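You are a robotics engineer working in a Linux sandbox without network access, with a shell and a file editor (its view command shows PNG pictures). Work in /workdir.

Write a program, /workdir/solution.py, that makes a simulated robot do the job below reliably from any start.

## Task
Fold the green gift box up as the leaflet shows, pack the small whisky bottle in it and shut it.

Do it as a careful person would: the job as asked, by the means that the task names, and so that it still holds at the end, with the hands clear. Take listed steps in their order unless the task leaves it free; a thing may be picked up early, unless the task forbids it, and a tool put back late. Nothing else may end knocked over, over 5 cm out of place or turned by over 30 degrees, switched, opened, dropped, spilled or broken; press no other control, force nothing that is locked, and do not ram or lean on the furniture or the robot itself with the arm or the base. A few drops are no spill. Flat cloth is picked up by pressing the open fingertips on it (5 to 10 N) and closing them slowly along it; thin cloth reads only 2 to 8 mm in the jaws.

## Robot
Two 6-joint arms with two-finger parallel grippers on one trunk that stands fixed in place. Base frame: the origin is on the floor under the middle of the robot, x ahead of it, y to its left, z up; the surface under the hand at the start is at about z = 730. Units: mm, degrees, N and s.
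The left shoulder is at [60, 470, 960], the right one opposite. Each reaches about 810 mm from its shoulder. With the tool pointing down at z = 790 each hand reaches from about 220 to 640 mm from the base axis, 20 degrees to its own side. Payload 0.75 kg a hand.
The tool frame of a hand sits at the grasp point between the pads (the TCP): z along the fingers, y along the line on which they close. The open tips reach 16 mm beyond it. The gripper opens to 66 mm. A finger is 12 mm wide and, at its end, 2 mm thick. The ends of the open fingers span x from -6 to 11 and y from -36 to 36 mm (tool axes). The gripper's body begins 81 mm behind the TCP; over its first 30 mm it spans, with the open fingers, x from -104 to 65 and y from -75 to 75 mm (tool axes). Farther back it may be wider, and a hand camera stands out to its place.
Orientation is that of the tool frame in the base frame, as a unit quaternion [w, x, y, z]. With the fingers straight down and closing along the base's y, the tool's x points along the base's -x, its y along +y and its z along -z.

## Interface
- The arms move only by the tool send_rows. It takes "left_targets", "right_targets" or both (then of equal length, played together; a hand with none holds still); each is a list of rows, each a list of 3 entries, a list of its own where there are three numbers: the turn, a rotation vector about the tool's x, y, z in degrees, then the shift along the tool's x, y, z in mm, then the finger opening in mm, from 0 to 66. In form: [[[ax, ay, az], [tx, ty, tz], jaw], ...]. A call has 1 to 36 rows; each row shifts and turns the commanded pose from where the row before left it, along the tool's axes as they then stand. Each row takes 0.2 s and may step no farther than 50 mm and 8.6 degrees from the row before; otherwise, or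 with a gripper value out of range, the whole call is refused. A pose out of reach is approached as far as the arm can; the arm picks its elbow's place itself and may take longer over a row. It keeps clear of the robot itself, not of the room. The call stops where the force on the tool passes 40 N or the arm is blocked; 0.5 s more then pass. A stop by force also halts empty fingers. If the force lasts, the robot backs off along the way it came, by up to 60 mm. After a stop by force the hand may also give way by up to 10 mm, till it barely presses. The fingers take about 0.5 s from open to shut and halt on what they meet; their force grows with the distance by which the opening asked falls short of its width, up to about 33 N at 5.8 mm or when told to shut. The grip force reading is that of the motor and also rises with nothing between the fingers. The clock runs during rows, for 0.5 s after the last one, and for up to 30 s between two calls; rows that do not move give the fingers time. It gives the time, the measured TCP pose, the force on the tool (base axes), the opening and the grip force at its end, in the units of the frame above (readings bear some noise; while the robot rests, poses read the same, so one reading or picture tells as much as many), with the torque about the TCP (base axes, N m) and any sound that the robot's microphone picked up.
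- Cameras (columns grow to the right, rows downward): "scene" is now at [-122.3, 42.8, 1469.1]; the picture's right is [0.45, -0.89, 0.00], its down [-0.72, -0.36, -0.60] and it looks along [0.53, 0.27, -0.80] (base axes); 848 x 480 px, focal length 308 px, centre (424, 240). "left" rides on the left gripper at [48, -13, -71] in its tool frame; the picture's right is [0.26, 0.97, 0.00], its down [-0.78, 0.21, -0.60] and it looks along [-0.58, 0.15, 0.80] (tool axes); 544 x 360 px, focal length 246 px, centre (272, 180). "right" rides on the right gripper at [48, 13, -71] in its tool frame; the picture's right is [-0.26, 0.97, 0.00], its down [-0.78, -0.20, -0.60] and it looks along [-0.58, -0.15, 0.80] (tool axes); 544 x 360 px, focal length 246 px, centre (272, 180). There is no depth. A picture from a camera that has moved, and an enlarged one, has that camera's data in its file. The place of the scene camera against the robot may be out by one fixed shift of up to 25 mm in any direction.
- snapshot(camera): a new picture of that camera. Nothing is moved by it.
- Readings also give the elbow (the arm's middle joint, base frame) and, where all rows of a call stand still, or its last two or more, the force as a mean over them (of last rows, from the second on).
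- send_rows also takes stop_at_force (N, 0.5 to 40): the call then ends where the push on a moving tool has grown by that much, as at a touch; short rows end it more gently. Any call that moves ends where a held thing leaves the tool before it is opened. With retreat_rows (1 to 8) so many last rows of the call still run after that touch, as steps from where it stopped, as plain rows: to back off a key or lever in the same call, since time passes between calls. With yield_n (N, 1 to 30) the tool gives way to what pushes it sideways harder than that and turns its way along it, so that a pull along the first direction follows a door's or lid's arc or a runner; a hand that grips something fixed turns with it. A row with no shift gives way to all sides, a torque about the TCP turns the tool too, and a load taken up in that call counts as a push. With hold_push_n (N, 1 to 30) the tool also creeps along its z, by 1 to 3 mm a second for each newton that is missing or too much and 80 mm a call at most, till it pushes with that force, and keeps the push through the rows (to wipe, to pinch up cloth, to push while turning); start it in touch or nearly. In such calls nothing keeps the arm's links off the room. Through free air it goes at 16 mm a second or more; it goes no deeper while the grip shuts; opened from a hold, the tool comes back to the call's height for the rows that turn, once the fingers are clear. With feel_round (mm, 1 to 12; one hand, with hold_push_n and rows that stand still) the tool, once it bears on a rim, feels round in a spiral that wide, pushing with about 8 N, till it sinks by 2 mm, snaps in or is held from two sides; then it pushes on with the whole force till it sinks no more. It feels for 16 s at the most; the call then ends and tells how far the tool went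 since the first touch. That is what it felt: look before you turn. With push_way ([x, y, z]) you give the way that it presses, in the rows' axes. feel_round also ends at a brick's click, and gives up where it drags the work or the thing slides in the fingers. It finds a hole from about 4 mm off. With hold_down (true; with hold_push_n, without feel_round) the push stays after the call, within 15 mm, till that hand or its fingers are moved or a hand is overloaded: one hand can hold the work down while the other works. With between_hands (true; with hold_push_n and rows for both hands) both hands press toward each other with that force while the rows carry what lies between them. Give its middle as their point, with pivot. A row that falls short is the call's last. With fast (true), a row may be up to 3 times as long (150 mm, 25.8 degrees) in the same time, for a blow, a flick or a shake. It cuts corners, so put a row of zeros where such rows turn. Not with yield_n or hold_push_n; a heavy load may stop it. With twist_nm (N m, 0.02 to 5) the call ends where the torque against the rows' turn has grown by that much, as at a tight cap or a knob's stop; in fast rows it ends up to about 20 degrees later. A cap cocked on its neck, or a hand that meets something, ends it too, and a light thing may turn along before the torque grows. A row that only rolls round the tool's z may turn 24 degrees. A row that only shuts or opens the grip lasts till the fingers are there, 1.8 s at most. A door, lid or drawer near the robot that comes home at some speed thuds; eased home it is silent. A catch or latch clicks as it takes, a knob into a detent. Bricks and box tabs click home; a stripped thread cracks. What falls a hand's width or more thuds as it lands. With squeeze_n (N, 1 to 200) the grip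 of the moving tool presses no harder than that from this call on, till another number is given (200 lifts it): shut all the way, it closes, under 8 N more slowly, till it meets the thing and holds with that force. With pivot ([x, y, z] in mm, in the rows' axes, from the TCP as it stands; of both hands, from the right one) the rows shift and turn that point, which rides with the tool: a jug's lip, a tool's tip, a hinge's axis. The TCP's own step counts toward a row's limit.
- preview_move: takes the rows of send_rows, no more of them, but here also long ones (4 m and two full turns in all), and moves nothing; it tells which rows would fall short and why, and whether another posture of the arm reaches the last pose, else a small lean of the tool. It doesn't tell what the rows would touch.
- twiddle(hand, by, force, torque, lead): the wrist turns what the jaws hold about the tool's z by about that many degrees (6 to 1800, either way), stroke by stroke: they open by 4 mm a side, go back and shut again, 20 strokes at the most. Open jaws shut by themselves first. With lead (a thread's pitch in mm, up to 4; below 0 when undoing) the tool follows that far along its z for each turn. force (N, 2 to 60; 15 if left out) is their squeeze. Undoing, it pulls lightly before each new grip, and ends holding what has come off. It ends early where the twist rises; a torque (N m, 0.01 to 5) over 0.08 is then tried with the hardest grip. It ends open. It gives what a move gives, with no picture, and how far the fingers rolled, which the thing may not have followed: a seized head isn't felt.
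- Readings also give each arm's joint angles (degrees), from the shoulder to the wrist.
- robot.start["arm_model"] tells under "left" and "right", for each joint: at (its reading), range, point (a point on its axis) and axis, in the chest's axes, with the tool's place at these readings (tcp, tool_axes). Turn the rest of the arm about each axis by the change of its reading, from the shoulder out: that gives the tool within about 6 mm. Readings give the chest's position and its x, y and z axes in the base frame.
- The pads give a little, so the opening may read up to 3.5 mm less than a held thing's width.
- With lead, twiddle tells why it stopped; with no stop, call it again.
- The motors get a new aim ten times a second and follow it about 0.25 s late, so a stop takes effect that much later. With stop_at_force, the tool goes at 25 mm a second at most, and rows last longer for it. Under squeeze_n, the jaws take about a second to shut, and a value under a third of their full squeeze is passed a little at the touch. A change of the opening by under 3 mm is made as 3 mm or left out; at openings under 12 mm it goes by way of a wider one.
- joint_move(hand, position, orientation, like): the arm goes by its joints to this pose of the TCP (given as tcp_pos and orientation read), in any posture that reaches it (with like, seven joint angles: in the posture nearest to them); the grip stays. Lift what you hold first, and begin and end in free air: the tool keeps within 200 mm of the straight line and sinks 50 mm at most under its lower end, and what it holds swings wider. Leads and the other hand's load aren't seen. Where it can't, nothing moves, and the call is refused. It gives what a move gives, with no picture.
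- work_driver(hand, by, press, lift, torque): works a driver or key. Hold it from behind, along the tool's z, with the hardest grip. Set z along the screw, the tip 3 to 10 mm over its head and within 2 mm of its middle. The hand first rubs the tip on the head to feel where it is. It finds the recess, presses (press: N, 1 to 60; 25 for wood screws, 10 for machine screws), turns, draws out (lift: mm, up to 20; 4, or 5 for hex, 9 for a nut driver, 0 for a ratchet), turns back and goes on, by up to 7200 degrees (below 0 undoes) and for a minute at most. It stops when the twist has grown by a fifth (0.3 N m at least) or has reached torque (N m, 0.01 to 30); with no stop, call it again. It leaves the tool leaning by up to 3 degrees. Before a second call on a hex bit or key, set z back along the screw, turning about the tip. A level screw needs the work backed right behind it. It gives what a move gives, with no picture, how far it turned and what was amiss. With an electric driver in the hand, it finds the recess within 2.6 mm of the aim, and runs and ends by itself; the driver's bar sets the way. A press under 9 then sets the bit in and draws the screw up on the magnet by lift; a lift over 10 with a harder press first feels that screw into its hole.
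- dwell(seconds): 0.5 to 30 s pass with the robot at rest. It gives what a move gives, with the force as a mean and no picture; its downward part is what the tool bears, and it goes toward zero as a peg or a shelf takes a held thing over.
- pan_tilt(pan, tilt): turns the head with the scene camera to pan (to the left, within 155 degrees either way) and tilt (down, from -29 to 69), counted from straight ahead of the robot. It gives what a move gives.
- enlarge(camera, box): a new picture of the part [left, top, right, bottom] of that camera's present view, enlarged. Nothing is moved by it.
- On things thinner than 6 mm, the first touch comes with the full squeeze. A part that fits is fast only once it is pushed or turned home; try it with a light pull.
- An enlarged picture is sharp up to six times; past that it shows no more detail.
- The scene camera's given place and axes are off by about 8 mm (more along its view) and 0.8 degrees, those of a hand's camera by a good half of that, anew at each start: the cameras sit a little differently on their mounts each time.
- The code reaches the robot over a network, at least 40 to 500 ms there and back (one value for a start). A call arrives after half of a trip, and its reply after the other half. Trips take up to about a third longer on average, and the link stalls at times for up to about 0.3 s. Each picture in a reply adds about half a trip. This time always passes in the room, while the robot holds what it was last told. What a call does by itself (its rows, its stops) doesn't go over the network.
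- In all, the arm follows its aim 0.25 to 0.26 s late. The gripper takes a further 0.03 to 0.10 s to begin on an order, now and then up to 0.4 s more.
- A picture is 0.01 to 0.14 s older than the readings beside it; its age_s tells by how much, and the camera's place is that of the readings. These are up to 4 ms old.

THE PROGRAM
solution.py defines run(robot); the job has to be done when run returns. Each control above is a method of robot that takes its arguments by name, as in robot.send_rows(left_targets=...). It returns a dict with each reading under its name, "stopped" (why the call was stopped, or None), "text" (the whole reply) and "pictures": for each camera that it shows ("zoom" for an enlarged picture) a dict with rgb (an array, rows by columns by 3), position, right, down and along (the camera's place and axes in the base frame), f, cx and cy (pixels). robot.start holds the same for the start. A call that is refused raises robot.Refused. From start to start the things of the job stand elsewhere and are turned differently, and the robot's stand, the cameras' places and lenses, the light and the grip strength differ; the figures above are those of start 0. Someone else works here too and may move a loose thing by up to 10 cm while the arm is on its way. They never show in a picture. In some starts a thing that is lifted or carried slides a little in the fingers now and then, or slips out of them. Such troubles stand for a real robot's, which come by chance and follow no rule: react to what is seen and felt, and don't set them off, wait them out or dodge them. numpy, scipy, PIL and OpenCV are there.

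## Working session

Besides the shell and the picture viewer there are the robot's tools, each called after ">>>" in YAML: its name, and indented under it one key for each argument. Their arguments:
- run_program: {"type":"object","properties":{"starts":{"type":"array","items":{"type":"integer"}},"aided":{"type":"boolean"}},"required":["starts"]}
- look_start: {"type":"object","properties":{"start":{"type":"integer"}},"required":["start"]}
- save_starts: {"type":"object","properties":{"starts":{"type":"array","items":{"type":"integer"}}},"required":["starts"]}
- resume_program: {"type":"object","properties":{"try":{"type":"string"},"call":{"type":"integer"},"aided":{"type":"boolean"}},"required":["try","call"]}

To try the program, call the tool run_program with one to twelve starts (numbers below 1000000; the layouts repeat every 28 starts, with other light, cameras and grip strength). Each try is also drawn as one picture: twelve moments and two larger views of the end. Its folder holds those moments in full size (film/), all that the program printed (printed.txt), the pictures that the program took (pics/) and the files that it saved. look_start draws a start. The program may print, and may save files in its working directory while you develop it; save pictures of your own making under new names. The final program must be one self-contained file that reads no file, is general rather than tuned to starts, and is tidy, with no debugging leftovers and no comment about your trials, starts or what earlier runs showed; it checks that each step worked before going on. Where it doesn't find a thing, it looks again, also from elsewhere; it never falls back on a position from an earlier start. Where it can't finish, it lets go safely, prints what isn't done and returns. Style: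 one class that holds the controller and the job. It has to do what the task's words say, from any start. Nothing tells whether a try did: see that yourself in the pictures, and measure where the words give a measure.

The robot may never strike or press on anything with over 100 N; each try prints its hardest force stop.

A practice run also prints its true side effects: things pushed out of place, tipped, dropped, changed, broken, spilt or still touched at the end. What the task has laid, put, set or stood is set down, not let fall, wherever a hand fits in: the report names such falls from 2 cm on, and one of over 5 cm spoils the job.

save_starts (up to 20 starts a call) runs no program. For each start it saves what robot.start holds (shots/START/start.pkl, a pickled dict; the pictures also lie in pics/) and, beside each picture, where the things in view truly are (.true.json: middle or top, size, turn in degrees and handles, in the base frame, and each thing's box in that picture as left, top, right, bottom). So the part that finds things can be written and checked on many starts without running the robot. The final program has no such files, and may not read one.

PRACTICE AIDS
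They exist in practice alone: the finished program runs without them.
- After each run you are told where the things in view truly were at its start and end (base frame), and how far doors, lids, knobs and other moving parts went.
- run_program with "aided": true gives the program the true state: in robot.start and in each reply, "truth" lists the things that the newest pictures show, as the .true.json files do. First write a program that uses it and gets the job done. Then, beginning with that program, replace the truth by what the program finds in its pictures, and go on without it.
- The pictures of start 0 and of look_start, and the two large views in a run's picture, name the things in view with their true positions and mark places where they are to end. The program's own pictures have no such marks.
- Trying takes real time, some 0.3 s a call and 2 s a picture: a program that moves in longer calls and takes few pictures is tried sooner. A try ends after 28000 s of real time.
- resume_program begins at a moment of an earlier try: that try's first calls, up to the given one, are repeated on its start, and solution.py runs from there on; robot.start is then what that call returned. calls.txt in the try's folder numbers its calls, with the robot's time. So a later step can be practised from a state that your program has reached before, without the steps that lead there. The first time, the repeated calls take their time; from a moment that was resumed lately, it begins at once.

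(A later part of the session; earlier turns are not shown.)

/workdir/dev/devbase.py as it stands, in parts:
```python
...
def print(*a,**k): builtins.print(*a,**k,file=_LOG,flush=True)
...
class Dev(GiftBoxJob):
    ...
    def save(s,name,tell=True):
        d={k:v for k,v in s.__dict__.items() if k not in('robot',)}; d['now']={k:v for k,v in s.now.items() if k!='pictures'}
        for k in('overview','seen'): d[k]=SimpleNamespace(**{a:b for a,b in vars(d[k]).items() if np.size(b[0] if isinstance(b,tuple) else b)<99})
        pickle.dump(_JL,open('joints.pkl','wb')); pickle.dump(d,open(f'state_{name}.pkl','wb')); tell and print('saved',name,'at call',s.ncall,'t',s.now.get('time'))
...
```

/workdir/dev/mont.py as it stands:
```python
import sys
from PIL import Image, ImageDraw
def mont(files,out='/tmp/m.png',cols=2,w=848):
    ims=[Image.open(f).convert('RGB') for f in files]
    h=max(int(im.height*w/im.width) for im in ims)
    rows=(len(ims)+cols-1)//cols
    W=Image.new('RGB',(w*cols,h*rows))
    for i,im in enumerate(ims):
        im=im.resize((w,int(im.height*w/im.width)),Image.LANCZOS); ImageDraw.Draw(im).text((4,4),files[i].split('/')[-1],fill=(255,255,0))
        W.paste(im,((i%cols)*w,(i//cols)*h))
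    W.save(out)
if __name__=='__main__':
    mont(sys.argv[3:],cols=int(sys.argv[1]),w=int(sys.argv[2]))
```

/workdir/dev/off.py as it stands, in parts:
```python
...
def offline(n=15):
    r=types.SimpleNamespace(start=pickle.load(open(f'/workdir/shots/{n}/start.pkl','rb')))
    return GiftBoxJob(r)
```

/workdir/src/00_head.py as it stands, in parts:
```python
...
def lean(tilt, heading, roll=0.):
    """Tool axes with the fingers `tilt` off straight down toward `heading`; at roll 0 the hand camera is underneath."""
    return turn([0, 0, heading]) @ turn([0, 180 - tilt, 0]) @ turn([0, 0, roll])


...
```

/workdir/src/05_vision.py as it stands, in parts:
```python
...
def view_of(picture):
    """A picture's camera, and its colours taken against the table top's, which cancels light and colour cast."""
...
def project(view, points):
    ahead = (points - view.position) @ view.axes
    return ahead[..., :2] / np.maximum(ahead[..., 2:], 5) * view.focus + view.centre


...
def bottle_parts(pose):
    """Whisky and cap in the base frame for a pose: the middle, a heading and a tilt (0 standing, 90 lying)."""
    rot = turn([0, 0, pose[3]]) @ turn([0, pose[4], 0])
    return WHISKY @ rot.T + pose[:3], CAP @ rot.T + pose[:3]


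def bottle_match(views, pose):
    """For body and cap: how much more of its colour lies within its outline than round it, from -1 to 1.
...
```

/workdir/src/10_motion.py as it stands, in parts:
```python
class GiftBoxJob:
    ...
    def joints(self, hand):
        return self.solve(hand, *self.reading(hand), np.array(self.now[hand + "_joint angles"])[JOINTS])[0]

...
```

View /tmp/m.png

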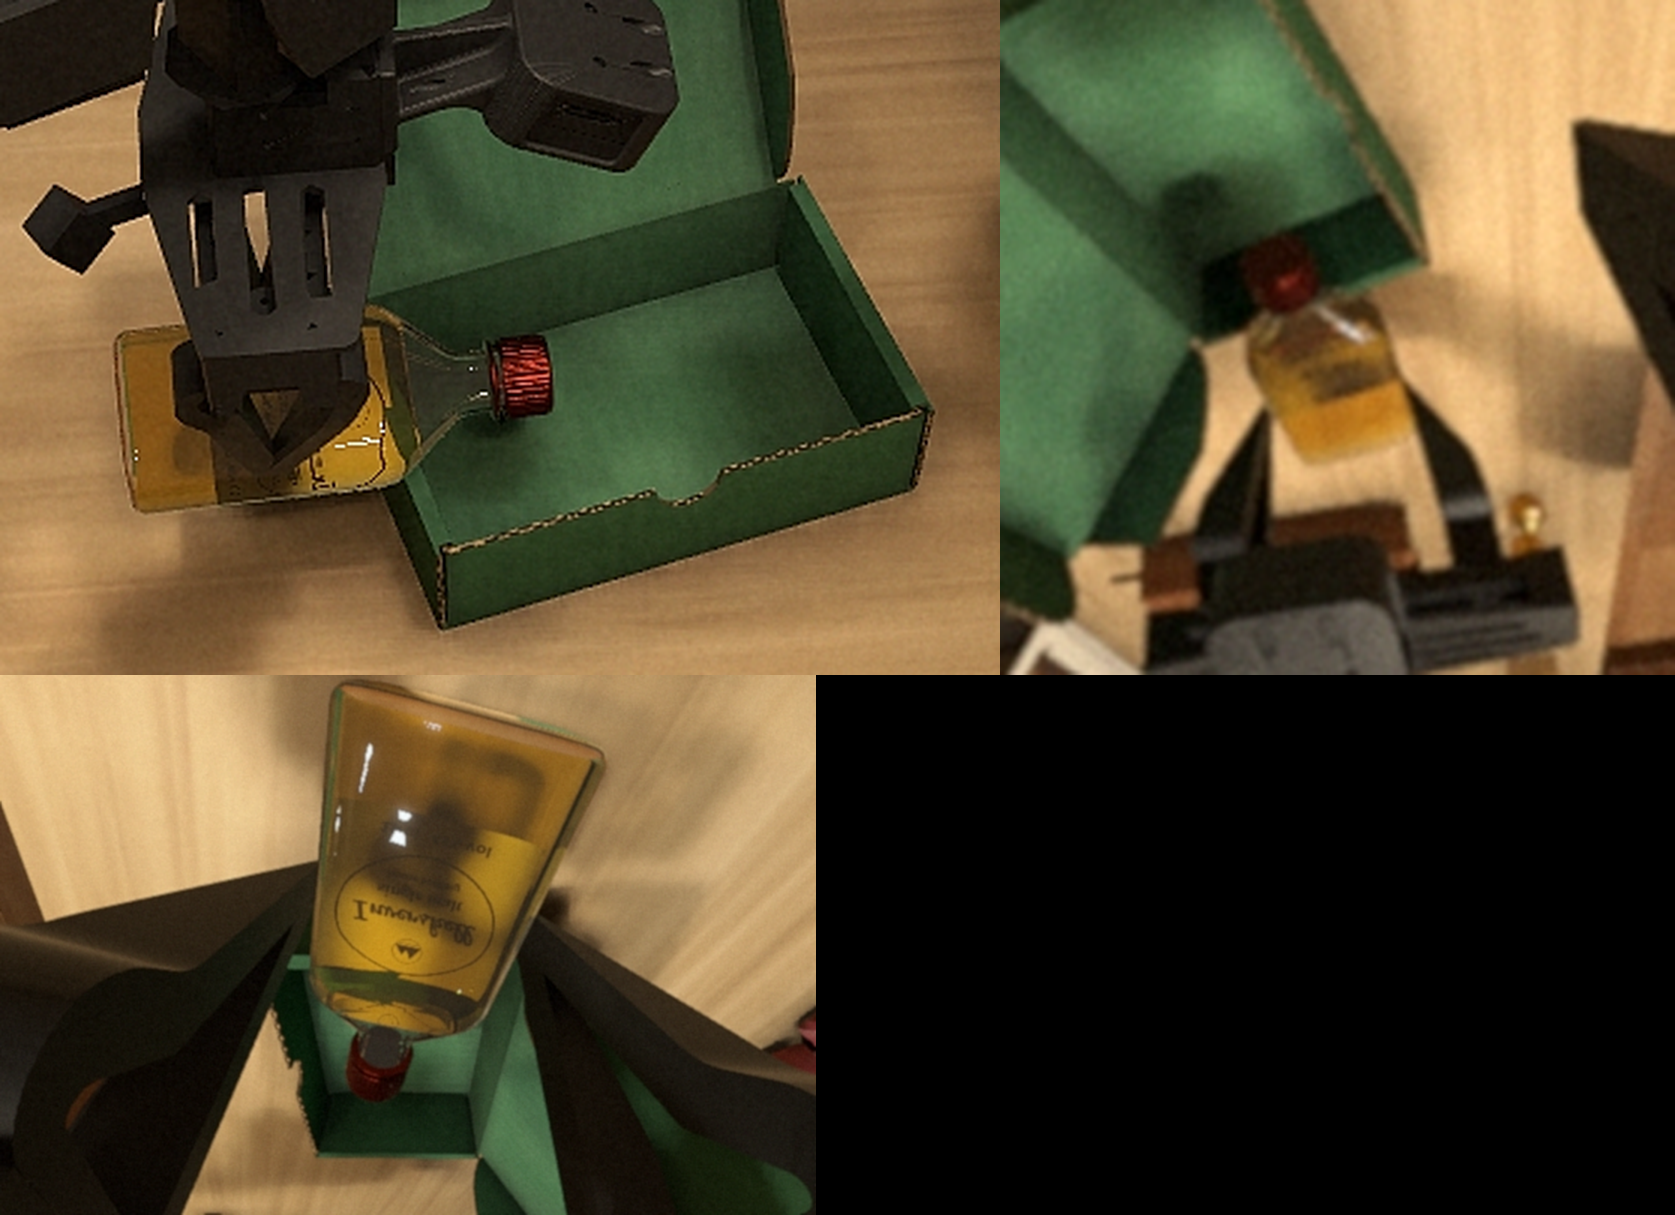

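```bash
cd /workdir && sed -n '1,/def bottle_parts/p' src/05_vision* | head -90; cat dev/devbase.py; cat dev/off.py | head -40
```

```text
# -------------------------------------------------------------------- pictures

def view_of(picture):
    """A picture's camera, and its colours taken against the table top's, which cancels light and colour cast."""
    red, green, blue = cv2.split(cv2.GaussianBlur(picture["rgb"].astype(np.float32), (0, 0), .8) + 4)
    chroma = np.log([green / red, green / blue])
    woody = (np.abs(chroma.T - WOOD).T < .18).all(axis=0) & (red > 70) & (red < 250)
    wood, light = (np.median(chroma[:, woody], axis=1), np.median(red[woody])) if woody.sum() > 999 else (WOOD, 150.)
    excess = green * np.float32(np.exp(-wood[0])) - red
    greener, yellower = (chroma.T - np.float32(wood)).T
    bright = np.maximum(red, green) / np.float32(light)
    pale = np.clip((greener - yellower - .12) / .1, 0, 1) * (greener < .33) * (bright > .65)
    excess[red > 252] = greener[red > 252] = yellower[red > 252] = 0
    card = (greener > .3) & (yellower > -.2)
    warm = (greener < .15) & (yellower - greener > -.11) & (bright > .3) | (red > 220)
    seams = cv2.morphologyEx(np.clip(greener, 0, .5), cv2.MORPH_BLACKHAT, np.ones((9, 9)))
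    return SimpleNamespace(
        position=np.array(picture["position"], float),
        axes=nearest_rotation(np.c_[picture["right"], picture["down"], picture["along"]]),
        focus=picture["f"], centre=np.array([picture["cx"], picture["cy"]]) - .5,
        greener=greener, yellower=yellower, bright=bright, excess=excess, vote=card.astype(np.float32) - warm,
        amber=np.clip((yellower - .15) / .25, 0, 1), pale=pale, red=np.clip((-greener - .25) / .3, 0, 1),
        seams=cv2.GaussianBlur(seams, (0, 0), 1.5))


def project(view, points):
    ahead = (points - view.position) @ view.axes
    return ahead[..., :2] / np.maximum(ahead[..., 2:], 5) * view.focus + view.centre


def sample(image, pixels):
    return cv2.remap(image, np.atleast_2d(pixels).reshape(len(pixels), -1, 2).astype(np.float32), None,
                     cv2.INTER_LINEAR).reshape(pixels.shape[:-1])


def paint(shape, polygons):
    mask = np.zeros(shape, np.uint8)
    for polygon in polygons:
        cv2.fillPoly(mask, [np.round(np.clip(polygon, -9999, 9999) * 8).astype(np.int32)], 1, shift=3)
    return mask


def placed(state):
    """Turns and shifts of all panels for a state: x, y, yaw, rise, two tilts, and the angles of the CREASES."""
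    rots, shifts = map(np.array, zip(*fold(dict(zip(CREASES, state[6:]))).values()))
    whole = turn([state[4], state[5], 0]) @ turn([0, 0, state[2]])
    return whole @ rots, shifts @ whole.T + [state[0], state[1], TABLE + state[3]]


def carry(places, panels, points):
    return np.einsum("nij,nj->ni", places[0][panels], points) + places[1][panels]


def faces(places):
    """Corners of all panels in the base frame."""
    return [np.c_[outline, np.full(len(outline), CARD / 2)] @ rot.T + shift
            for (_, _, outline), rot, shift in zip(PANELS.values(), *places)]


def border():
    """Points round all panels of the flat blank, with their panels and outward normals, and which lie on cut edges."""
    rows = []
    for number, (name, (parent, _, outline)) in enumerate(PANELS.items()):
        joined = [np.float32(other[2]) for key, other in PANELS.items() if key == parent or other[0] == name]
        for a, b in zip(np.array(outline), np.roll(outline, -1, axis=0)):
            count, outward = int(np.linalg.norm(b - a) / 3), unit([b[1] - a[1], a[0] - b[0]])
            for point in np.linspace(a, b, count + 2)[1:-1] if count > 1 else []:
                cut = all(cv2.pointPolygonTest(other, tuple(point + outward / 2), False) < 0 for other in joined)
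                rows.append((number, [*point, 0], [*outward, 0], cut))
    return map(np.array, zip(*rows))


RIM_PANEL, RIM, RIM_OUT, RIM_CUT = border()
SHEETS = np.array([paint((512, 512), [np.array(outline) + 256]) for _, _, outline in PANELS.values()])


def hidden(view, places, points):
    """Which points have a panel between them and the camera."""
    eye, ends = (np.einsum("pji,pnj->pni", places[0], spots - places[1][:, None]) - CARD / 2 * UP
                 for spots in (view.position, points))
    part = ends[..., 2:] / (ends - eye + 1e-9)[..., 2:]
    x, y, _ = np.clip(ends + part * (eye - ends) + 256.5, 0, 511).astype(int).T
    return ((SHEETS[np.arange(len(SHEETS)), y, x] > 0) & (part[..., 0].T > .008) & (part[..., 0].T < 1)).any(axis=1)


def edge_marks(view, state, reach):
    """Points of the box's silhouette, and where green gives way to the table within `reach` pixels of each."""
    places = placed(state)


import pickle, builtins, time
np.set_printoptions(precision=1,suppress=True,linewidth=200)
_LOG=open('log.txt','w')
def print(*a,**k): builtins.print(*a,**k,file=_LOG,flush=True)
L,R='left','right'; _JL=[]
def _name(t): return t['name'][15:].replace(' wall top',' top').replace(' wall','').replace(' lid wing',' wing').replace(' flap','')
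def _short(n): return n if ' ' not in n else ''.join(w[0] for w in n.split())
class Dev(GiftBoxJob):
    def new_arm(s,*a): A=super().new_arm(*a); A.v2=1; return A
    ncall=0; shift=np.zeros(3); _old={}
    def call(s,control,**a):
        r=super().call(control,**a); s.ncall+=1
        for l in r.get('text','').split('\n'):
            if any(w in l for w in('sound','click','thud','short','heard','crack','slid','clear')): print('  !!',s.ncall,l[:160])
        if r.get('stopped'): print('  !! stopped',s.ncall,r['stopped'][:160])
        return r
    def angles(s): return {_name(t):t['now'] for t in s.now.get('truth',[]) if 'now' in t and 'gift' in t['name']}
    def thing(s,word):
        for t in s.now.get('truth',[]):
            if t['name'].endswith(word): return (*t['centre'],t['yaw'],t['tilt'])
    def brief(s,*keys):
        o=s.angles(); old=s._old; s._old={**old,**o}
        return ' '.join(f'{_short(k)}={v:.0f}' for k,v in sorted(o.items()) if k in keys or abs(v-old.get(k,0))>2)
    def truepose(s):
        a=s.angles(); pl=fold(a); A=[];B=[]
        for t in s.now.get('truth',[]):
            if 'now' in t and 'gift' in t['name']:
                n=_name(t); p=PANELS[n][0]; ok=True
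                while p!='floor': ok&=p in a; p=PANELS[p][0]
                if ok: A.append((pl[n][0]@[*PANELS[n][1],.8]+pl[n][1])[:2]); B.append(t['pivot'][:2])
        if len(A)<3: return np.full(3,np.nan)
        A=np.array(A)@[1,1j];B=np.array(B)@[1,1j]
        y=np.angle(((B-B.mean())*(A-A.mean()).conj()).sum()); c=B.mean()-np.exp(1j*y)*A.mean()
        return np.array([c.real,c.imag,np.degrees(y)])
    def locate(s,ranges=None,hands=()):
        n=s.ncall; m=super().locate(ranges,hands); a=s.angles(); e=s.box-s.truepose(); e[2]=wrap(e[2])
        print(f'#{s.ncall} box',s.box,'err',e,*[f'{_short(k)}:{s.crease[k]:.0f}/{a.get(k,np.nan):.0f}' for k in ranges or()],'|',s.brief(),f'({s.ncall-n} looks)' if s.ncall-n>1+len(hands) else ''); return m
    def find_bottle(s):
        n=s.ncall; super().find_bottle(); t=s.thing('bottle'); print(f'#{s.ncall} bottle',s.bottle,'true',t,f'({s.ncall-n} calls)' if s.ncall-n>4 else '')
    def check_bottle_still(s):
        v=[s.look('scene',s.bottle[:3],170),s.look('left')]
        for w in v:
            m,p=fit_bottle([w],s.bottle); print(f'#{s.ncall} still',w.source,(100*bottle_match([w],s.bottle)).round(),round(m,3),p-s.bottle)
        super().check_bottle_still()
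    VERBOSE=()
    def play(s,paths,*a,**k):
        import sys; f=sys._getframe(); names=[]
        while f: names.append(f.f_code.co_name); f=f.f_back
        loud=[n for n in names if n in s.VERBOSE] and not {'approach','withdraw'}&set(names)
        q0={h:s.joints(h) for h in paths}
        super().play(paths,*a,**k)
        for h in paths:
            A=s.arm[h]; q=s.joints(h); _JL.append(dict(n=s.ncall,h=h,q0=q0[h],q=q,goal=A.q.copy(),way=A.way.copy(),sent=s.solve(h,*A.sent,q)[0],push=A.push.copy(),free=k.get('free',a[0] if a else True),by=names[1:5],miss=s.miss(h),doubt=A.doubt,F=s.now.get(h+'_force')))
        if loud:
            for h in paths: s.show(h,' '.join(n for n in names[1:3] if n[0]!='<')+' '+s.brief())
    def ensure(s,what,step,look,done,tries=4):
        def logged(n):
            print(f'#{s.ncall} == {what} {n}'); s.save(f'{s.ncall}',False); step(n)
        super().ensure(what,logged,look,done,tries)
    def stages(s,first='prepare',last='shut'):
        S=['prepare','raise_walls','fold_all_ears','roll_sides','fold_lid_flaps','pack','shut']
        try:
            for n in S[S.index(first):S.index(last)+1]: getattr(s,n)()
            print('END OK',s.ncall,'t',s.now.get('time'),{_short(k):round(v) for k,v in s._old.items()})
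        except (Failed,s.robot.Refused) as e: print('END FAILED',n,e); s.let_go()
        s.save('end',False)
    def adjust(s):
        r=super().adjust(); print('cal',s.box,[len(b) for _,b in s.sightings],*[e[:6].round(1).tolist() for e in list(s.errors.values())[:2]]); return r
    def peek(s,tag="",P=None,w=190):
        s.look('scene',s.at(0,0,30) if P is None else P,w); print(f'#{s.ncall}',tag,s.brief())
    def show(s,h,tag=''):
        R=turn([0,0,s.box[2]])
        print(f'#{s.ncall}',tag,h[0],'at',s.local(s.pose(h)[0]),'miss',s.miss(h)@R,'E',s.effort(h)@R,'w',s.now[h+'_grip_width'])
    def save(s,name,tell=True):
        d={k:v for k,v in s.__dict__.items() if k not in('robot',)}; d['now']={k:v for k,v in s.now.items() if k!='pictures'}
        for k in('overview','seen'): d[k]=SimpleNamespace(**{a:b for a,b in vars(d[k]).items() if np.size(b[0] if isinstance(b,tuple) else b)<99})
        pickle.dump(_JL,open('joints.pkl','wb')); pickle.dump(d,open(f'state_{name}.pkl','wb')); tell and print('saved',name,'at call',s.ncall,'t',s.now.get('time'))
    @classmethod
    def load(cls,robot,path):
        s=cls.__new__(cls); s.__dict__.update(pickle.load(open(path,'rb'))); s.robot=robot; s.now.update(robot.start)
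        s.__dict__.setdefault('siding',np.array([548.,200,745]))
        for h,A in s.arm.items():
            if not hasattr(A,'v2'): A.doubt=5.; A.sent=s.command(h,s.joints(h)); A.v2=1
        return s
def quiet(j):
    j.call('pan_tilt',pan=-120,tilt=-20); j.call('snapshot',camera='scene')
# offline access to the controller
import pickle,glob,types,numpy as np
exec(''.join(open(f).read() for f in sorted(glob.glob('/workdir/src/*.py')) if '99_' not in f))
np.set_printoptions(precision=1,suppress=True,linewidth=200)
def offline(n=15):
    r=types.SimpleNamespace(start=pickle.load(open(f'/workdir/shots/{n}/start.pkl','rb')))
    return GiftBoxJob(r)
```

```bash
cd /workdir && cat > /tmp/a.py <<'E'
exec(open('/workdir/dev/off.py').read())
import json
from PIL import Image
def load(f):
    d=json.load(open(f+'.json')); d['rgb']=np.array(Image.open(f+'.png').convert('RGB')); return view_of(d)
j=offline(7)
v=load('runs/065_start63/pics/488_left')
place,axes=j.arm['left'].lens
tool=v.axes@axes.T; tip=v.position-tool@place
print(tip,tool.round(2))
# put the view in an ideal hand frame: tip at (0,0,0), lean(0,-90)
R=lean(0,-90); v.position=R@place; v.axes=R@axes
best=None
for t0 in (60,75,90,105):
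    p0=np.array([0,-14,10,-90,t0.__float__()])
    r=minimize(lambda p:-bottle_match([v],p)@[2,1],p0,method='Nelder-Mead',options={'initial_simplex':np.r_[[p0],p0+np.diag([5,5,5,5,10])]})
    print(r.x,r.fun)
    if best is None or r.fun<best.fun: best=r
im=np.array(Image.open('runs/065_start63/pics/488_left.png').convert('RGB'))
for p,c in ((best.x,(255,255,255)),(np.array([0,-14,10,-90,90.]),(0,255,255))):
    for pts in bottle_parts(p): cv2.polylines(im,[cv2.convexHull(np.int32(project(v,pts)))],True,c)
Image.fromarray(im).resize((1088,720)).save('/tmp/m.png')
E
python3 /tmp/a.py; cat runs/065_start63/pics/488_left.json
```

```text
[398.7  -3.  792. ] [[-0.  1.  0.]
 [ 1.  0. -0.]
 [-0.  0. -1.]]
[  0.8 -20.1  18.1 -92.5  69.2] -1.1743145029991864
[  5.  -21.1  -1.5 -86.5  92.4] -1.9614807308418678
[  4.5 -14.    1.6 -87.5  92.1] -1.6081612739712
[  5.6 -23.1  -3.4 -87.2  91.8] -2.0175319500267506
{"position": [382.9, 46.5, 877.7], "right": [0.9576, 0.2881, 0.0091], "down": [0.2211, -0.7547, 0.6177], "along": [0.1848, -0.5894, -0.7864], "f": 246.5, "cx": 272.0, "cy": 180.0, "age_s": 0.104}
```

View /tmp/m.png

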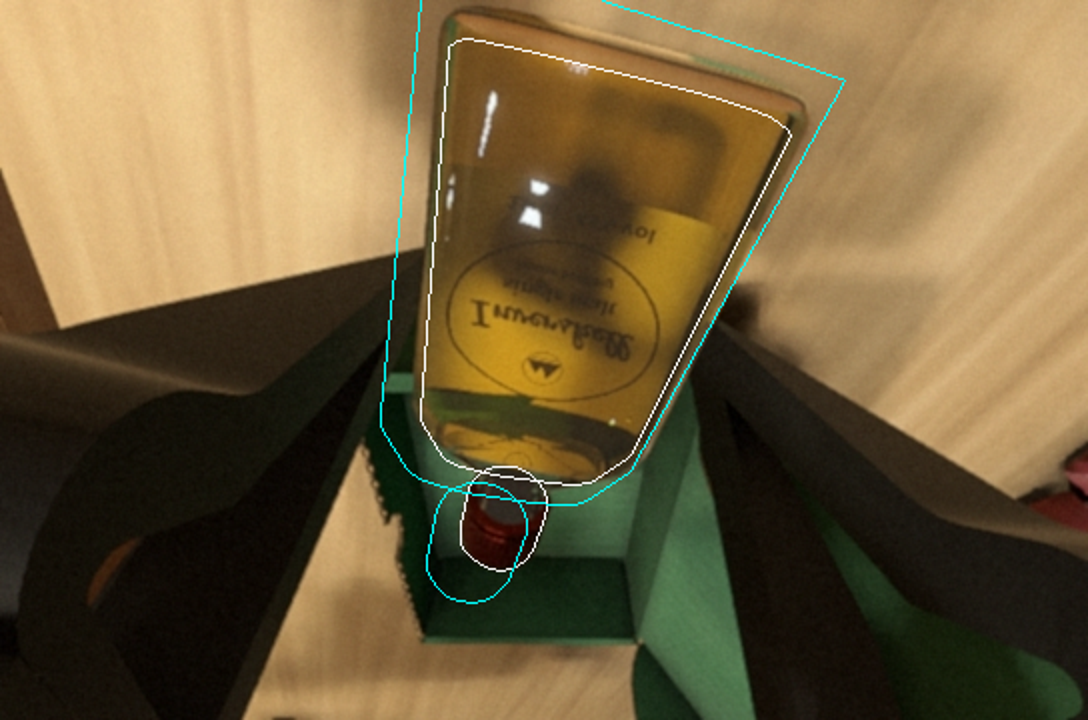

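```bash
cd /workdir && cat runs/065_start66/printed.txt | cut -c1-400; grep -v "send_rows$\|snapshot$\|enlarge$" runs/065_start66/calls.txt | cut -c1-200; ls runs/065_start66/pics | grep png | sed -n 30,110p | tr '\n' ' '; cat src/40_walls* | sed -n '/def fold_flap/,$p'
```

```text
laying the bottle by: the bottle has been moved
right front ear and right back ear: stopped in row 2 (left hand): the force on the tool passed its limit at 40 N (the readings are from after the stop); the commanded pose is now the measured one
The box is folded, packed and shut.
1 1.6 s pan_tilt
089_zoom.png 090_left.png 092_zoom.png 100_zoom.png 106_zoom.png 114_zoom.png 124_zoom.png 133_zoom.png 142_zoom.png 144_zoom.png 147_left.png 149_left.png 153_left.png 155_left.png 157_left.png 161_right.png 163_right.png 166_right.png 168_right.png 170_right.png 173_zoom.png 174_scene.png 179_zoom.png 208_zoom.png 209_left.png 210_right.png 212_zoom.png 232_zoom.png 233_left.png 234_right.png 237_zoom.png 242_zoom.png 262_zoom.png 263_left.png 264_right.png 267_zoom.png 271_zoom.png 283_zoom.png 284_left.png 285_right.png 287_zoom.png 291_zoom.png 297_zoom.png 299_zoom.png 303_zoom.png 315_zoom.png 327_zoom.png 328_left.png 329_right.png 331_zoom.png 335_zoom.png 345_zoom.png 357_zoom.png 358_left.png 359_right.png 361_zoom.png 384_zoom.png 385_left.png 386_right.png 388_zoom.png 396_zoom.png 401_zoom.png 403_zoom.png 427_zoom.png 428_left.png 429_right.png 430_zoom.png 431_left.png 432_right.png 434_zoom.png 442_zoom.png 447_zoom.png 449_zoom.png 453_zoom.png 465_zoom.png 466_left.png 467_right.png 469_zoom.png 473_zoom.png 486_zoom.png 487_left.png 
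```

```bash
cd /workdir && P=runs/065_start66/pics; python3 dev/mont.py 3 560 $P/262_zoom.png $P/267_zoom.png $P/271_zoom.png $P/283_zoom.png $P/287_zoom.png $P/291_zoom.png $P/297_zoom.png $P/299_zoom.png $P/303_zoom.png; cat src/50_sides*
```

```text
    # ---------------------------------------------------------------- ears and side walls

    def fold_flap(self, hand, crease, outward, inward, axes, sweep, gap, force=0., speed=7.):
        """Sweeps a flap round its crease with one finger and pinches it toward its panel till `gap` is left.

        `sweep` lists that finger's places along `outward` (the flat flap) and `inward` (the way it folds)."""
        def place(out, ahead, jaw=None):
            jaw = jaw or max(ahead + 9, 14.)
            return dict(position=crease + out * outward + (ahead - jaw / 2) * inward, jaw=jaw)

        start = place(*sweep[0])["position"]
        self.approach(hand, start - 70 * axes[:, 2] + 50 * UP, axes, 14., start - 35 * axes[:, 2] + 10 * UP, start)
        legs = [dict(place(out, ahead), speed=speed, push=force * (ahead > 0) * unit(out * inward - ahead * outward))
                for out, ahead in sweep[1:]]
        self.play({hand: self.route(hand, *legs)}, free=False)
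        out, ahead = sweep[-1]
        pinching = [place(out, ahead + f * (gap - .8 - ahead), (ahead + 9) * (1 - f) + f * gap)
                    for f in (.25, .5, .75, 1, 1, 1)]
        easing = [dict(place(out, ahead), speed=4.), dict(place(22, ahead), speed=8.)]
        self.play({hand: self.route(hand, *pinching)}, free=False)
        self.play({hand: self.route(hand, *easing)}, free=False)

    def fold_ears(self, hand, holder, gap):
        """Folds in the ears on one side. The finger follows each ear's end, which would else jam on it."""
        side = SIDE[hand]
        sweep = [(16, -45), (17, -38), (24, -31), (33, -18), (36, -5), (33, 8), (28, 19), (17, 29), (0, 33), (-20, 32)]
        self.hold(holder, -147 * side, 0, self.aimed(28, 90 - 90 * side), jaw=66., watch=True)
        for wall, end in ("front", -1), ("back", 1):
            if self.crease[f"{hand} {wall} ear"] < SQUARE[0]:
                self.check_held()
                crease = self.spot(wall, side * 78.4, end * 67.2, 0, self.crease) - self.way(0, end * CARD / 2, 0)
                self.fold_flap(hand, crease, self.way(side, 0, 0), self.way(0, -end, 0), self.aimed(54, 90 + 90 * side),
                               sweep, gap)
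                self.crease[f"{hand} {wall} ear"] = 87
                self.withdraw(hand, (side * 28, 0, 50), (side * 10, 0, 20))
        self.withdraw(holder, (-side * 10, 0, 40))

    def roll_side(self, hand, holder):
        """Raises a side flap with one finger and rolls it in over the ears, while the other backs the outer wall."""
        def place(x, z, tilt=0., jaw=0., push=0.):
            """Path entry with the inner finger's tip at (x, z); coming upright, the hand leans off the lid."""
            axes = turn(self.way(0, side * tilt, 0)) @ self.aimed(np.interp(tilt, [6, 21, 45], [30, 17, 3]), 90)
            across = self.way(side * np.cos(np.radians(tilt)), 0, -np.sin(np.radians(tilt)))
            return self.at(side * x, -5, z) + across * jaw / 2, axes, jaw, push * UP

        def raising(angle):
            flap, back = (np.array([np.cos(a), np.sin(a)]) for a in np.radians([angle, max(angle, 61)]))
            edge = [80.8, .8] + 87.8 * flap
            return place(*edge - np.interp(angle, [17, 60], [24, 16]) * back + back[::-1] * [3, -3], 48)

        side, outer = SIDE[hand], self.crease[f"{hand} outer"]
        self.square_up()
        down = self.pinch_front(holder)
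        if self.crease[f"{hand} top"] + self.crease[f"{hand} inner"] < 45 or outer < 25:
            lift = 44 if outer < 25 else 0
            self.go(holder, down + lift * UP, speed=6., free=False)
            begin = max(outer - 15, 17)
            under, axes = raising(begin)[:2]
            self.approach(hand, under + self.way(side * 65, 0, 100), axes, 0., under + self.way(side * 16, 0, 3))
            self.go(hand, under, speed=6., free=False)
            path = [raising(angle) for angle in np.arange(begin, 91, 6)]
            path += [place(75, 73, 48, 14), place(66, 69, 48, 26)]
        else:                                                   # the flap is curled already and has sprung back
            start, axes, jaw, _ = place(88, 64, 45, 50)
            self.approach(hand, start + self.way(side * 45, 0, 80), axes, jaw, start)
            path = [place(78, 65, 45, 47), place(67, 65, 45, 42)]
        self.go(holder, down, push=-3 * UP, speed=6.)
        self.play({hand: path + [place(*entry) for entry in (
            (57, 62, 45, 37), (54, 58, 39, 38), (52, 54, 33, 38), (50, 49.5, 27, 37), (49, 45, 21, 36, -1),
            (49, 40.5, 16, 35, -2), (49.5, 36, 12, 34, -2), (50.5, 32, 9, 33, -3), (51, 28, 6, 33, -3),
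            (52, 23, 3, 32, -3), (54, 19, 0, 31, -2), (56, 17, 0, 29, -1), (58, 16, 0, 27, -1), (59, 16, 0, 26, -1))]})
        self.crease.update({f"{hand} {name}": 90 for name in ("outer", "top", "inner")})
        clicks = self.clicks
        for squeeze in 10, 14, 18, 14:                          # pinch the double wall, then push its tab into the slot
            self.go(hand, place(61, 18, 0, 24)[0], jaw=24., free=False)
            self.play({hand: [place(x, 18) for x in (74, 76, 78, 78, 78)]}, free=False)
            self.play({hand: [place(78, z, 0, 0, -push * squeeze) for z, push in (
                (18, 0), (18, 0), (17, .3), (15, .6), (13, .8), (11, 1), (9, 1), (9, 1))]}, squeeze_n=squeeze)
            self.play({hand: [place(78, 9)] * 3 + [place(61, 12, 0, 24)] * 3}, free=False, squeeze_n=200)
            if self.clicks > clicks:
                self.latched.add(hand)
                break
        self.withdraw(hand, (0, -23, 40), (side * 50, -10, 30))
        self.release(holder, (-side * 10, 0, 40), (-side * 30, 0, 40))
```

View /tmp/m.png

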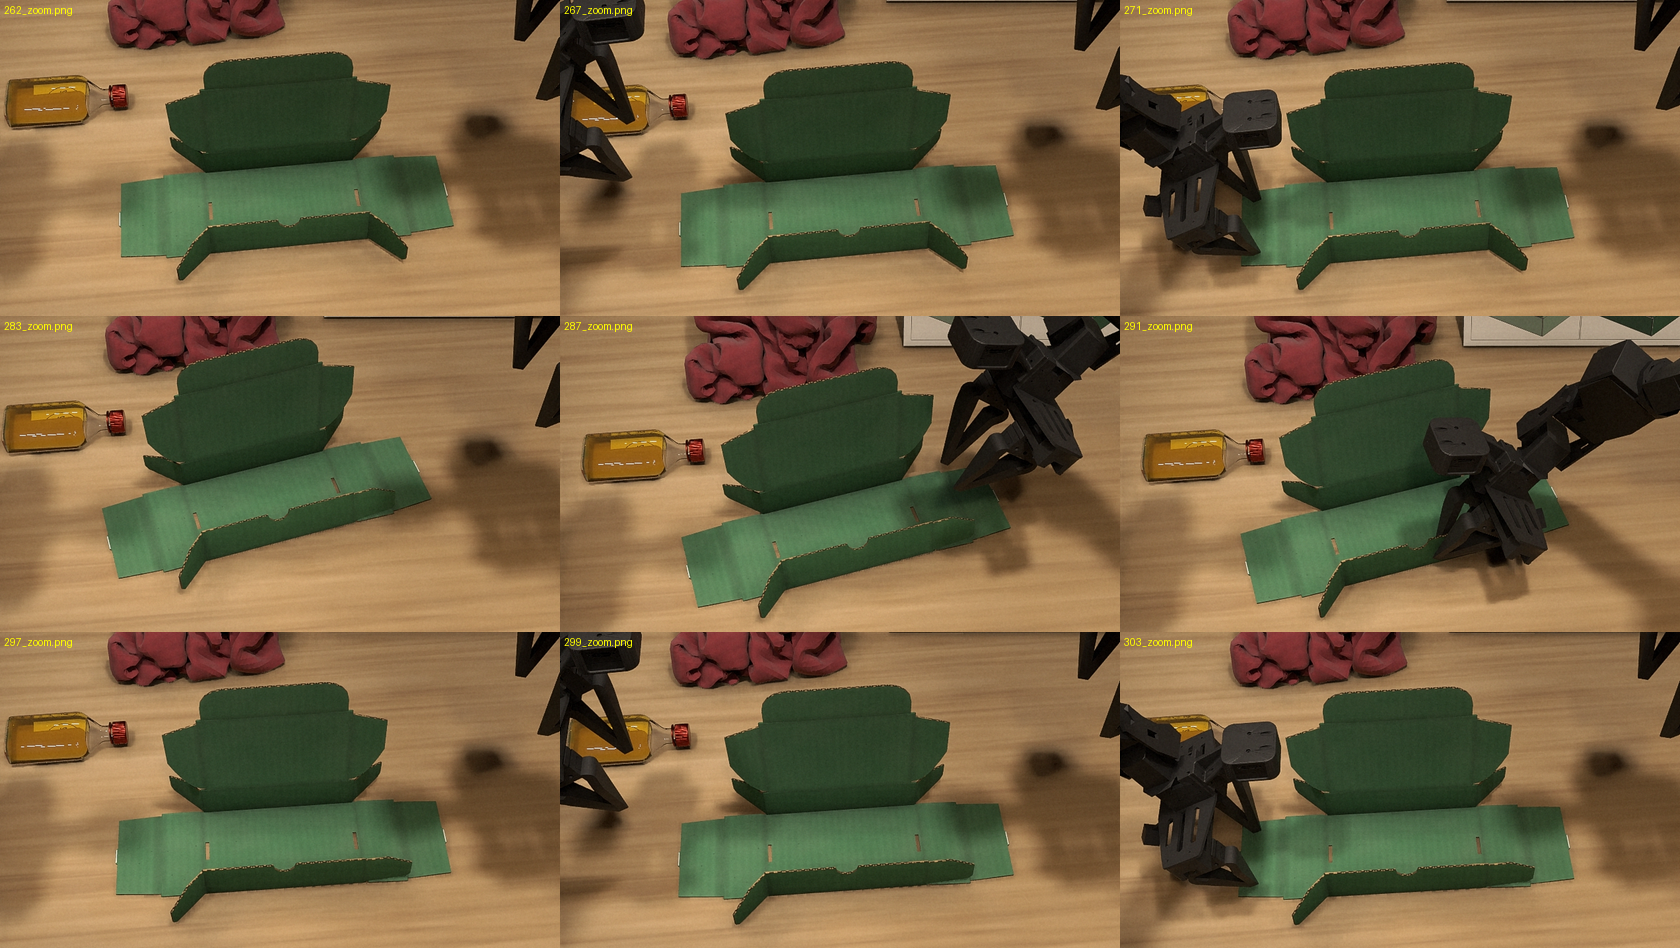

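```bash
cd /workdir && python3 - <<'E'
import pickle,glob,numpy as np,collections
np.set_printoptions(precision=0,suppress=True,linewidth=200)
D=collections.defaultdict(list)
for f in sorted(glob.glob('runs/06[0-4]_*/joints.pkl')+glob.glob('runs/05[6-9]_*/joints.pkl')):
    for e in pickle.load(open(f,'rb')):
        if e.get('F') is not None:
            k=tuple(n for n in e['by'] if n not in('go','<lambda>','logged','in_place','ensure','step','settle'))[:3]
            D[k+(e['h'],)].append((np.linalg.norm(e['F']),f[5:16],e['F'],e['push']))
for k,v in sorted(D.items(),key=lambda kv:-max(x[0] for x in kv[1]))[:14]:
    a=np.array([x[0] for x in v]); w=max(v,key=lambda x:x[0])
    print(k,len(a),np.percentile(a,[50,75,90,100]),w[1:])
E
```

```text
('slide_box', 'right') 142 [ 8. 16. 26. 39.] ('056_start27', [-4.9, -14.8, 36.2], array([0., 0., 0.]))
('pry', 'fold_front', 'right') 459 [ 5.  7. 12. 39.] ('061_start38', [-16.0, -26.6, 23.0], array([ 3.,  1., -1.]))
('roll_side', 'left') 299 [ 8. 11. 17. 36.] ('056_start21', [-11.5, 13.3, 31.0], array([0., 0., 0.]))
('set_jaw', 'release', 'slide_box', 'right') 142 [ 5.  7. 17. 34.] ('056_start27', [-5.9, -10.3, 31.9], array([0., 0., 0.]))
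('set_jaw', 'pinch', 'pinch_front', 'right') 180 [ 5.  8. 16. 34.] ('056_start27', [-3.3, 4.0, 33.3], array([0., 0., 0.]))
('press', 'hold', 'bend_back', 'left') 78 [24. 27. 28. 32.] ('061_start37', [-3.7, 1.8, 32.2], array([ -1.,   2., -16.]))
('move_bottle', 'lay_by', 'left') 31 [ 7. 10. 12. 32.] ('060_start55', [-9.6, 10.0, 28.6], array([0., 0., 0.]))
('approach', 'pinch', 'pinch_front', 'right') 896 [ 6.  9. 15. 32.] ('056_start27', [-5.3, 0.0, 31.1], array([0., 0., 0.]))
('press', 'lift_back', 'left') 78 [20. 23. 25. 31.] ('060_start50', [-8.6, 9.5, 28.1], array([ -1.,   3., -14.]))
('bear', 'bend_back', 'right') 232 [23. 25. 26. 30.] ('060_start35', [6.8, 1.2, 29.0], array([ -3.,  -0., -21.]))
('bear', 'fold_front', 'right') 160 [13. 15. 19. 29.] ('061_start38', [-4.2, -3.0, 28.1], array([  1.,  -0., -18.]))
('press', 'hold', 'fold_front', 'left') 108 [20. 23. 25. 28.] ('061_start37', [-2.7, 2.4, 27.4], array([ -2.,   3., -15.]))
('fold_front', 'right') 88 [11. 20. 21. 26.] ('061_start38', [-10.7, -11.3, 21.3], array([ 1., -0., -3.]))
('bend_back', 'right') 78 [13. 19. 21. 25.] ('061_start33', [0.7, -5.8, 24.8], array([-1.,  0., -8.]))
```

```bash
cd /workdir && cat src/40_walls*; sed -n 262,285p runs/065_start66/calls.txt | tr '\n' ';'
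```

```text
    # ---------------------------------------------------------------- front and back walls

    def pry(self, hand, x, jaw):
        """Works a fingertip in under the flat front wall, and leaves it at x.

        Friction lifts the edge a little and the crease keeps it so; the pad, rubbed along it, then wedges under."""
        def place(y, z, push=0., down=0., tilt=4., along=32., speed=3., rub=0.):
            axes = self.aimed(tilt, 90, -90)
            return dict(position=self.lower_pad(self.at(x + along, y - 92.4, level + z), axes, jaw), axes=axes,
                        push=self.way(-rub, push, -down), speed=speed)

        level = 0.
        above = place(-5, 90)
        self.approach(hand, above["position"], above["axes"], jaw, place(-5, 8)["position"])
        self.go(hand, **place(-5, 0, 0, 3))
        level = self.miss(hand)[2] + .3                         # where the finger has felt the table
        touch = [place(-5, 1.5), place(-5, 0, 0, 2), place(0, 0, 1.5, 2, speed=1.5), place(0, 0, 2.2, 2),
                 place(0, 0, 3, 2)]
        self.play({hand: self.route(hand, *touch)})
        low = self.pose(hand)[0][2]
        for z in range(1, 10):
            if self.pose(hand)[0][2] < low + 1.3:
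                self.go(hand, **place(0, z, 3))
        rub = [place(f, f, 3, 1.5, min(4 + 26 * f, 15), 32 * (1 - f), rub=1.5) for f in np.linspace(0, 1, 17)]
        self.play({hand: self.route(hand, *touch, *rub)})
        if self.miss(hand) @ self.way(0, 1, 0) > 8:
            raise Failed("the finger has slid over the front wall")

    def fold_front(self, peak):
        """Lifts the front wall and bends it well past upright, since the crease springs back by about half."""
        def place(angle, off=0.):
            tilt, jaw = np.interp(angle, [20, 55], [15, 28]), np.interp(angle, [75, 115], [64, 28])
            axes = self.aimed(tilt, 90, -90)
            lap = np.interp(angle, [5, 70], [3, 7.4]) * turn([-max(angle, 90 - tilt), 0, 0])[:, 1]
            point = self.spot("front", x, -92.4, off, {"front": angle}) + self.way(*lap)
            push = [0, np.interp(angle, [20, 70], [3, 0]), 0] + angle / 55 * turn([-angle, 0, 0])[:, 2]
            return self.lower_pad(point, axes, jaw), axes, jaw, self.way(*push) * (not off)

        hand, x, begin = "right", 26., max(self.crease["front"], 6)
        self.hold("left", -16, 28, self.aimed(45, 0), jaw=34.)
        self.check_held()
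        if begin < 12:
            self.pry(hand, x, 64.)
        else:
            start, axes, jaw, _ = place(begin, .1)
            self.approach(hand, start + self.way(0, -8, 90), axes, jaw, start + self.way(0, -8, 0))
        self.play({hand: [place(angle) for angle in np.r_[begin:60:3, max(begin, 60):peak:5, peak]]})
        self.bear(hand, -UP)
        self.play({hand: [place(angle, .1) for angle in np.linspace(peak, 75, 10)]}, free=False)
        self.crease.update({"front": 90, "left front ear": -37, "right front ear": -37})
        self.withdraw(hand, (0, -12, 15), (0, 0, 80))
        self.withdraw("left", (-15, 0, 40), (-15, 0, 40))

    def lift_back(self):
        """Lifts the lid by a wing, close to the back wall, until that wall stays half up."""
        hand, jaw = "right", 34.
        axes = self.aimed(52, 170, 90)
        down = self.pinch_front("left")
        self.go("left", down + 45 * UP, speed=6., free=False)
        start, under = (self.lower_pad(self.at(x, 110, 3), axes, jaw) for x in (114, 72))
        self.approach(hand, start + self.way(30, 0, 100), axes, jaw, start + 10 * UP, start)
        self.go(hand, under, speed=5., free=False)
        self.go("left", down, speed=6., free=False)
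        self.set_jaw("left", 60.)
        self.go("left", down + self.way(0, 6, 4), turn(self.way(-4, 0, 0)) @ self.arm["left"].goal[1], free=False)
        self.press("left", [*(down + self.way(0, 6, 0))[:2], TABLE + 8], 17.)
        path = []
        for angle in range(15, 96, 5):
            axes = self.aimed(55, np.interp(angle, [10, 95], [170, 188]), 100 - angle)
            point = self.spot("back", 72, 108, np.interp(angle, [15, 80], [8, 0]), {"back": angle})
            path.append((point + axes[:, 1] * jaw / 2, axes, jaw, self.way(-1, 0, 0)))
        self.play({hand: path}, free=False)
        self.play({hand: path[-2:3:-2]}, free=False)
        self.crease["back"] = 42
        self.withdraw(hand, (35, 0, 14), (40, 0, 60))
        self.withdraw("left", (-15, 0, 40), (-15, 0, 40))

    def bend_back(self, peak):
        """Pushes the back wall over to `peak` with the shut fingers."""
        def place(angle, off=0.):
            tilt, heading, x, y, out = (np.interp(angle, [45, 90, 115, 140, 160], values) for values in (
                (56, 48, 42, 36, 30), (186, 208, 208, 207, 205), (72, 56, 46, 40, 35),
                (104, 107, 104, 89, 87), (12, 3, 2, 3, 3)))
            push = self.way(*turn([angle, 0, 0])[:, 2]) * np.interp(angle, [60, 120, 160], [0, 2, 8]) * (not off)
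            return self.spot("back", x, y, out + off, {"back": angle}), self.aimed(tilt, heading), 0., push

        hand, begin = "right", self.crease["back"]
        self.hold("left", -147, 0, self.aimed(45, 0), jaw=66., watch=True)
        self.check_held()
        start, axes = place(begin, 10)[:2]
        self.approach(hand, start + self.way(75, 10, 90), axes, 0., start + self.way(45, 5, 16), start)
        self.play({hand: [place(angle) for angle in np.linspace(begin, peak, int(peak - begin) // 5)]}, free=False)
        self.bear(hand, self.way(*turn([peak, 0, 0])[:, 2]))
        self.play({hand: [place(angle, 1) for angle in np.linspace(peak, 75, 12)]}, free=False)
        self.crease.update({"back": 90, "left back ear": -15, "right back ear": -15})
        self.withdraw(hand, (35, 20, 25), (40, 0, 60))
        self.withdraw("left", (0, 0, 40))
262 625.5 s enlarge;263 631.6 s send_rows;264 632.8 s send_rows;265 634.0 s send_rows;266 635.2 s send_rows;267 636.4 s send_rows;268 642.0 s send_rows;269 644.7 s send_rows;270 647.9 s send_rows;271 651.3 s send_rows;272 655.5 s send_rows;273 656.0 s enlarge;274 661.2 s send_rows;275 662.4 s send_rows;276 668.1 s send_rows;277 670.2 s send_rows;278 673.5 s send_rows;279 676.9 s send_rows;280 680.4 s send_rows;281 682.2 s send_rows;282 684.8 s send_rows;283 687.8 s send_rows;284 688.2 s enlarge;285 689.0 s snapshot;
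```

```bash
cd /workdir && python3 - <<'E'
import pickle,glob,numpy as np,collections
np.set_printoptions(precision=0,suppress=True,linewidth=200)
for f in sorted(glob.glob('runs/06[0-4]_*/joints.pkl')):
    L=pickle.load(open(f,'rb'))
    print(f[5:16],[(e['h'][0],round(np.linalg.norm(e['F'])),round(e['push'][2])) for e in L if 'press' in e['by'] and 'fold_ears' in e['by'] and e['push'][2]<-9],
      [(e['n'],e['h'][0],[n for n in e['by'] if n not in('go','settle')][0],np.round(e['F']).astype(int).tolist(),e['miss'].round().astype(int).tolist(),round(e['q'][4])) for e in L if np.linalg.norm(e['F'])>24 and not e['push'].any()])
E
```

```text
060_start28 [('l', 21, -16), ('r', 19, -16)] []
060_start31 [('l', 24, -17), ('r', 22, -16)] []
060_start35 [('l', 18, -18), ('r', 19, -15)] []
060_start42 [('l', 21, -18), ('r', 22, -16)] []
060_start46 [('l', 21, -16), ('r', 21, -17)] []
060_start49 [('l', 20, -17), ('r', 22, -17)] []
060_start50 [('l', 24, -17), ('r', 22, -17)] []
060_start55 [('l', 24, -17), ('r', 22, -16)] [(53, 'l', 'move_bottle', [-10, 10, 29], [5, -4, 22], 48)]
061_start29 [('l', 21, -17), ('r', 20, -18)] []
061_start30 [('l', 24, -17), ('r', 21, -15)] []
061_start32 [('l', 17, -16), ('r', 22, -16)] []
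061_start33 [('l', 21, -16), ('r', 22, -17)] []
061_start34 [('l', 24, -16), ('r', 18, -15)] []
061_start35 [('l', 17, -17), ('r', 22, -17)] []
061_start36 [('l', 21, -16), ('r', 20, -17)] []
061_start37 [('l', 25, -19), ('r', 20, -17)] []
061_start38 [('l', 20, -17), ('r', 23, -15)] []
061_start39 [('l', 19, -15), ('r', 21, -17)] []
061_start41 [('l', 23, -17), ('r', 21, -16)] []
061_start44 [('l', 20, -18), ('r', 23, -16)] []
062_start12 [('l', 20, -19), ('r', 20, -15)] []
062_start15 [('l', 21, -16), ('r', 20, -17)] []
062_start17 [('l', 20, -17), ('r', 24, -16)] []
062_start19 [('l', 21, -17), ('r', 22, -16)] []
062_start20 [('l', 20, -18), ('r', 22, -17)] []
062_start23 [('l', 19, -16), ('r', 22, -16)] []
062_start24 [('l', 22, -16), ('r', 25, -17)] []
062_start25 [('l', 24, -16), ('r', 18, -15)] []
062_start26 [('l', 22, -16), ('r', 23, -18)] []
062_start36 [('l', 20, -17), ('r', 21, -17)] []
062_start38 [('l', 21, -16), ('r', 21, -14)] []
062_start44 [('l', 23, -19), ('r', 25, -17)] []
064_start23 [] []
064_start34 [] []
064_start36 [] []
064_start38 [] []
```

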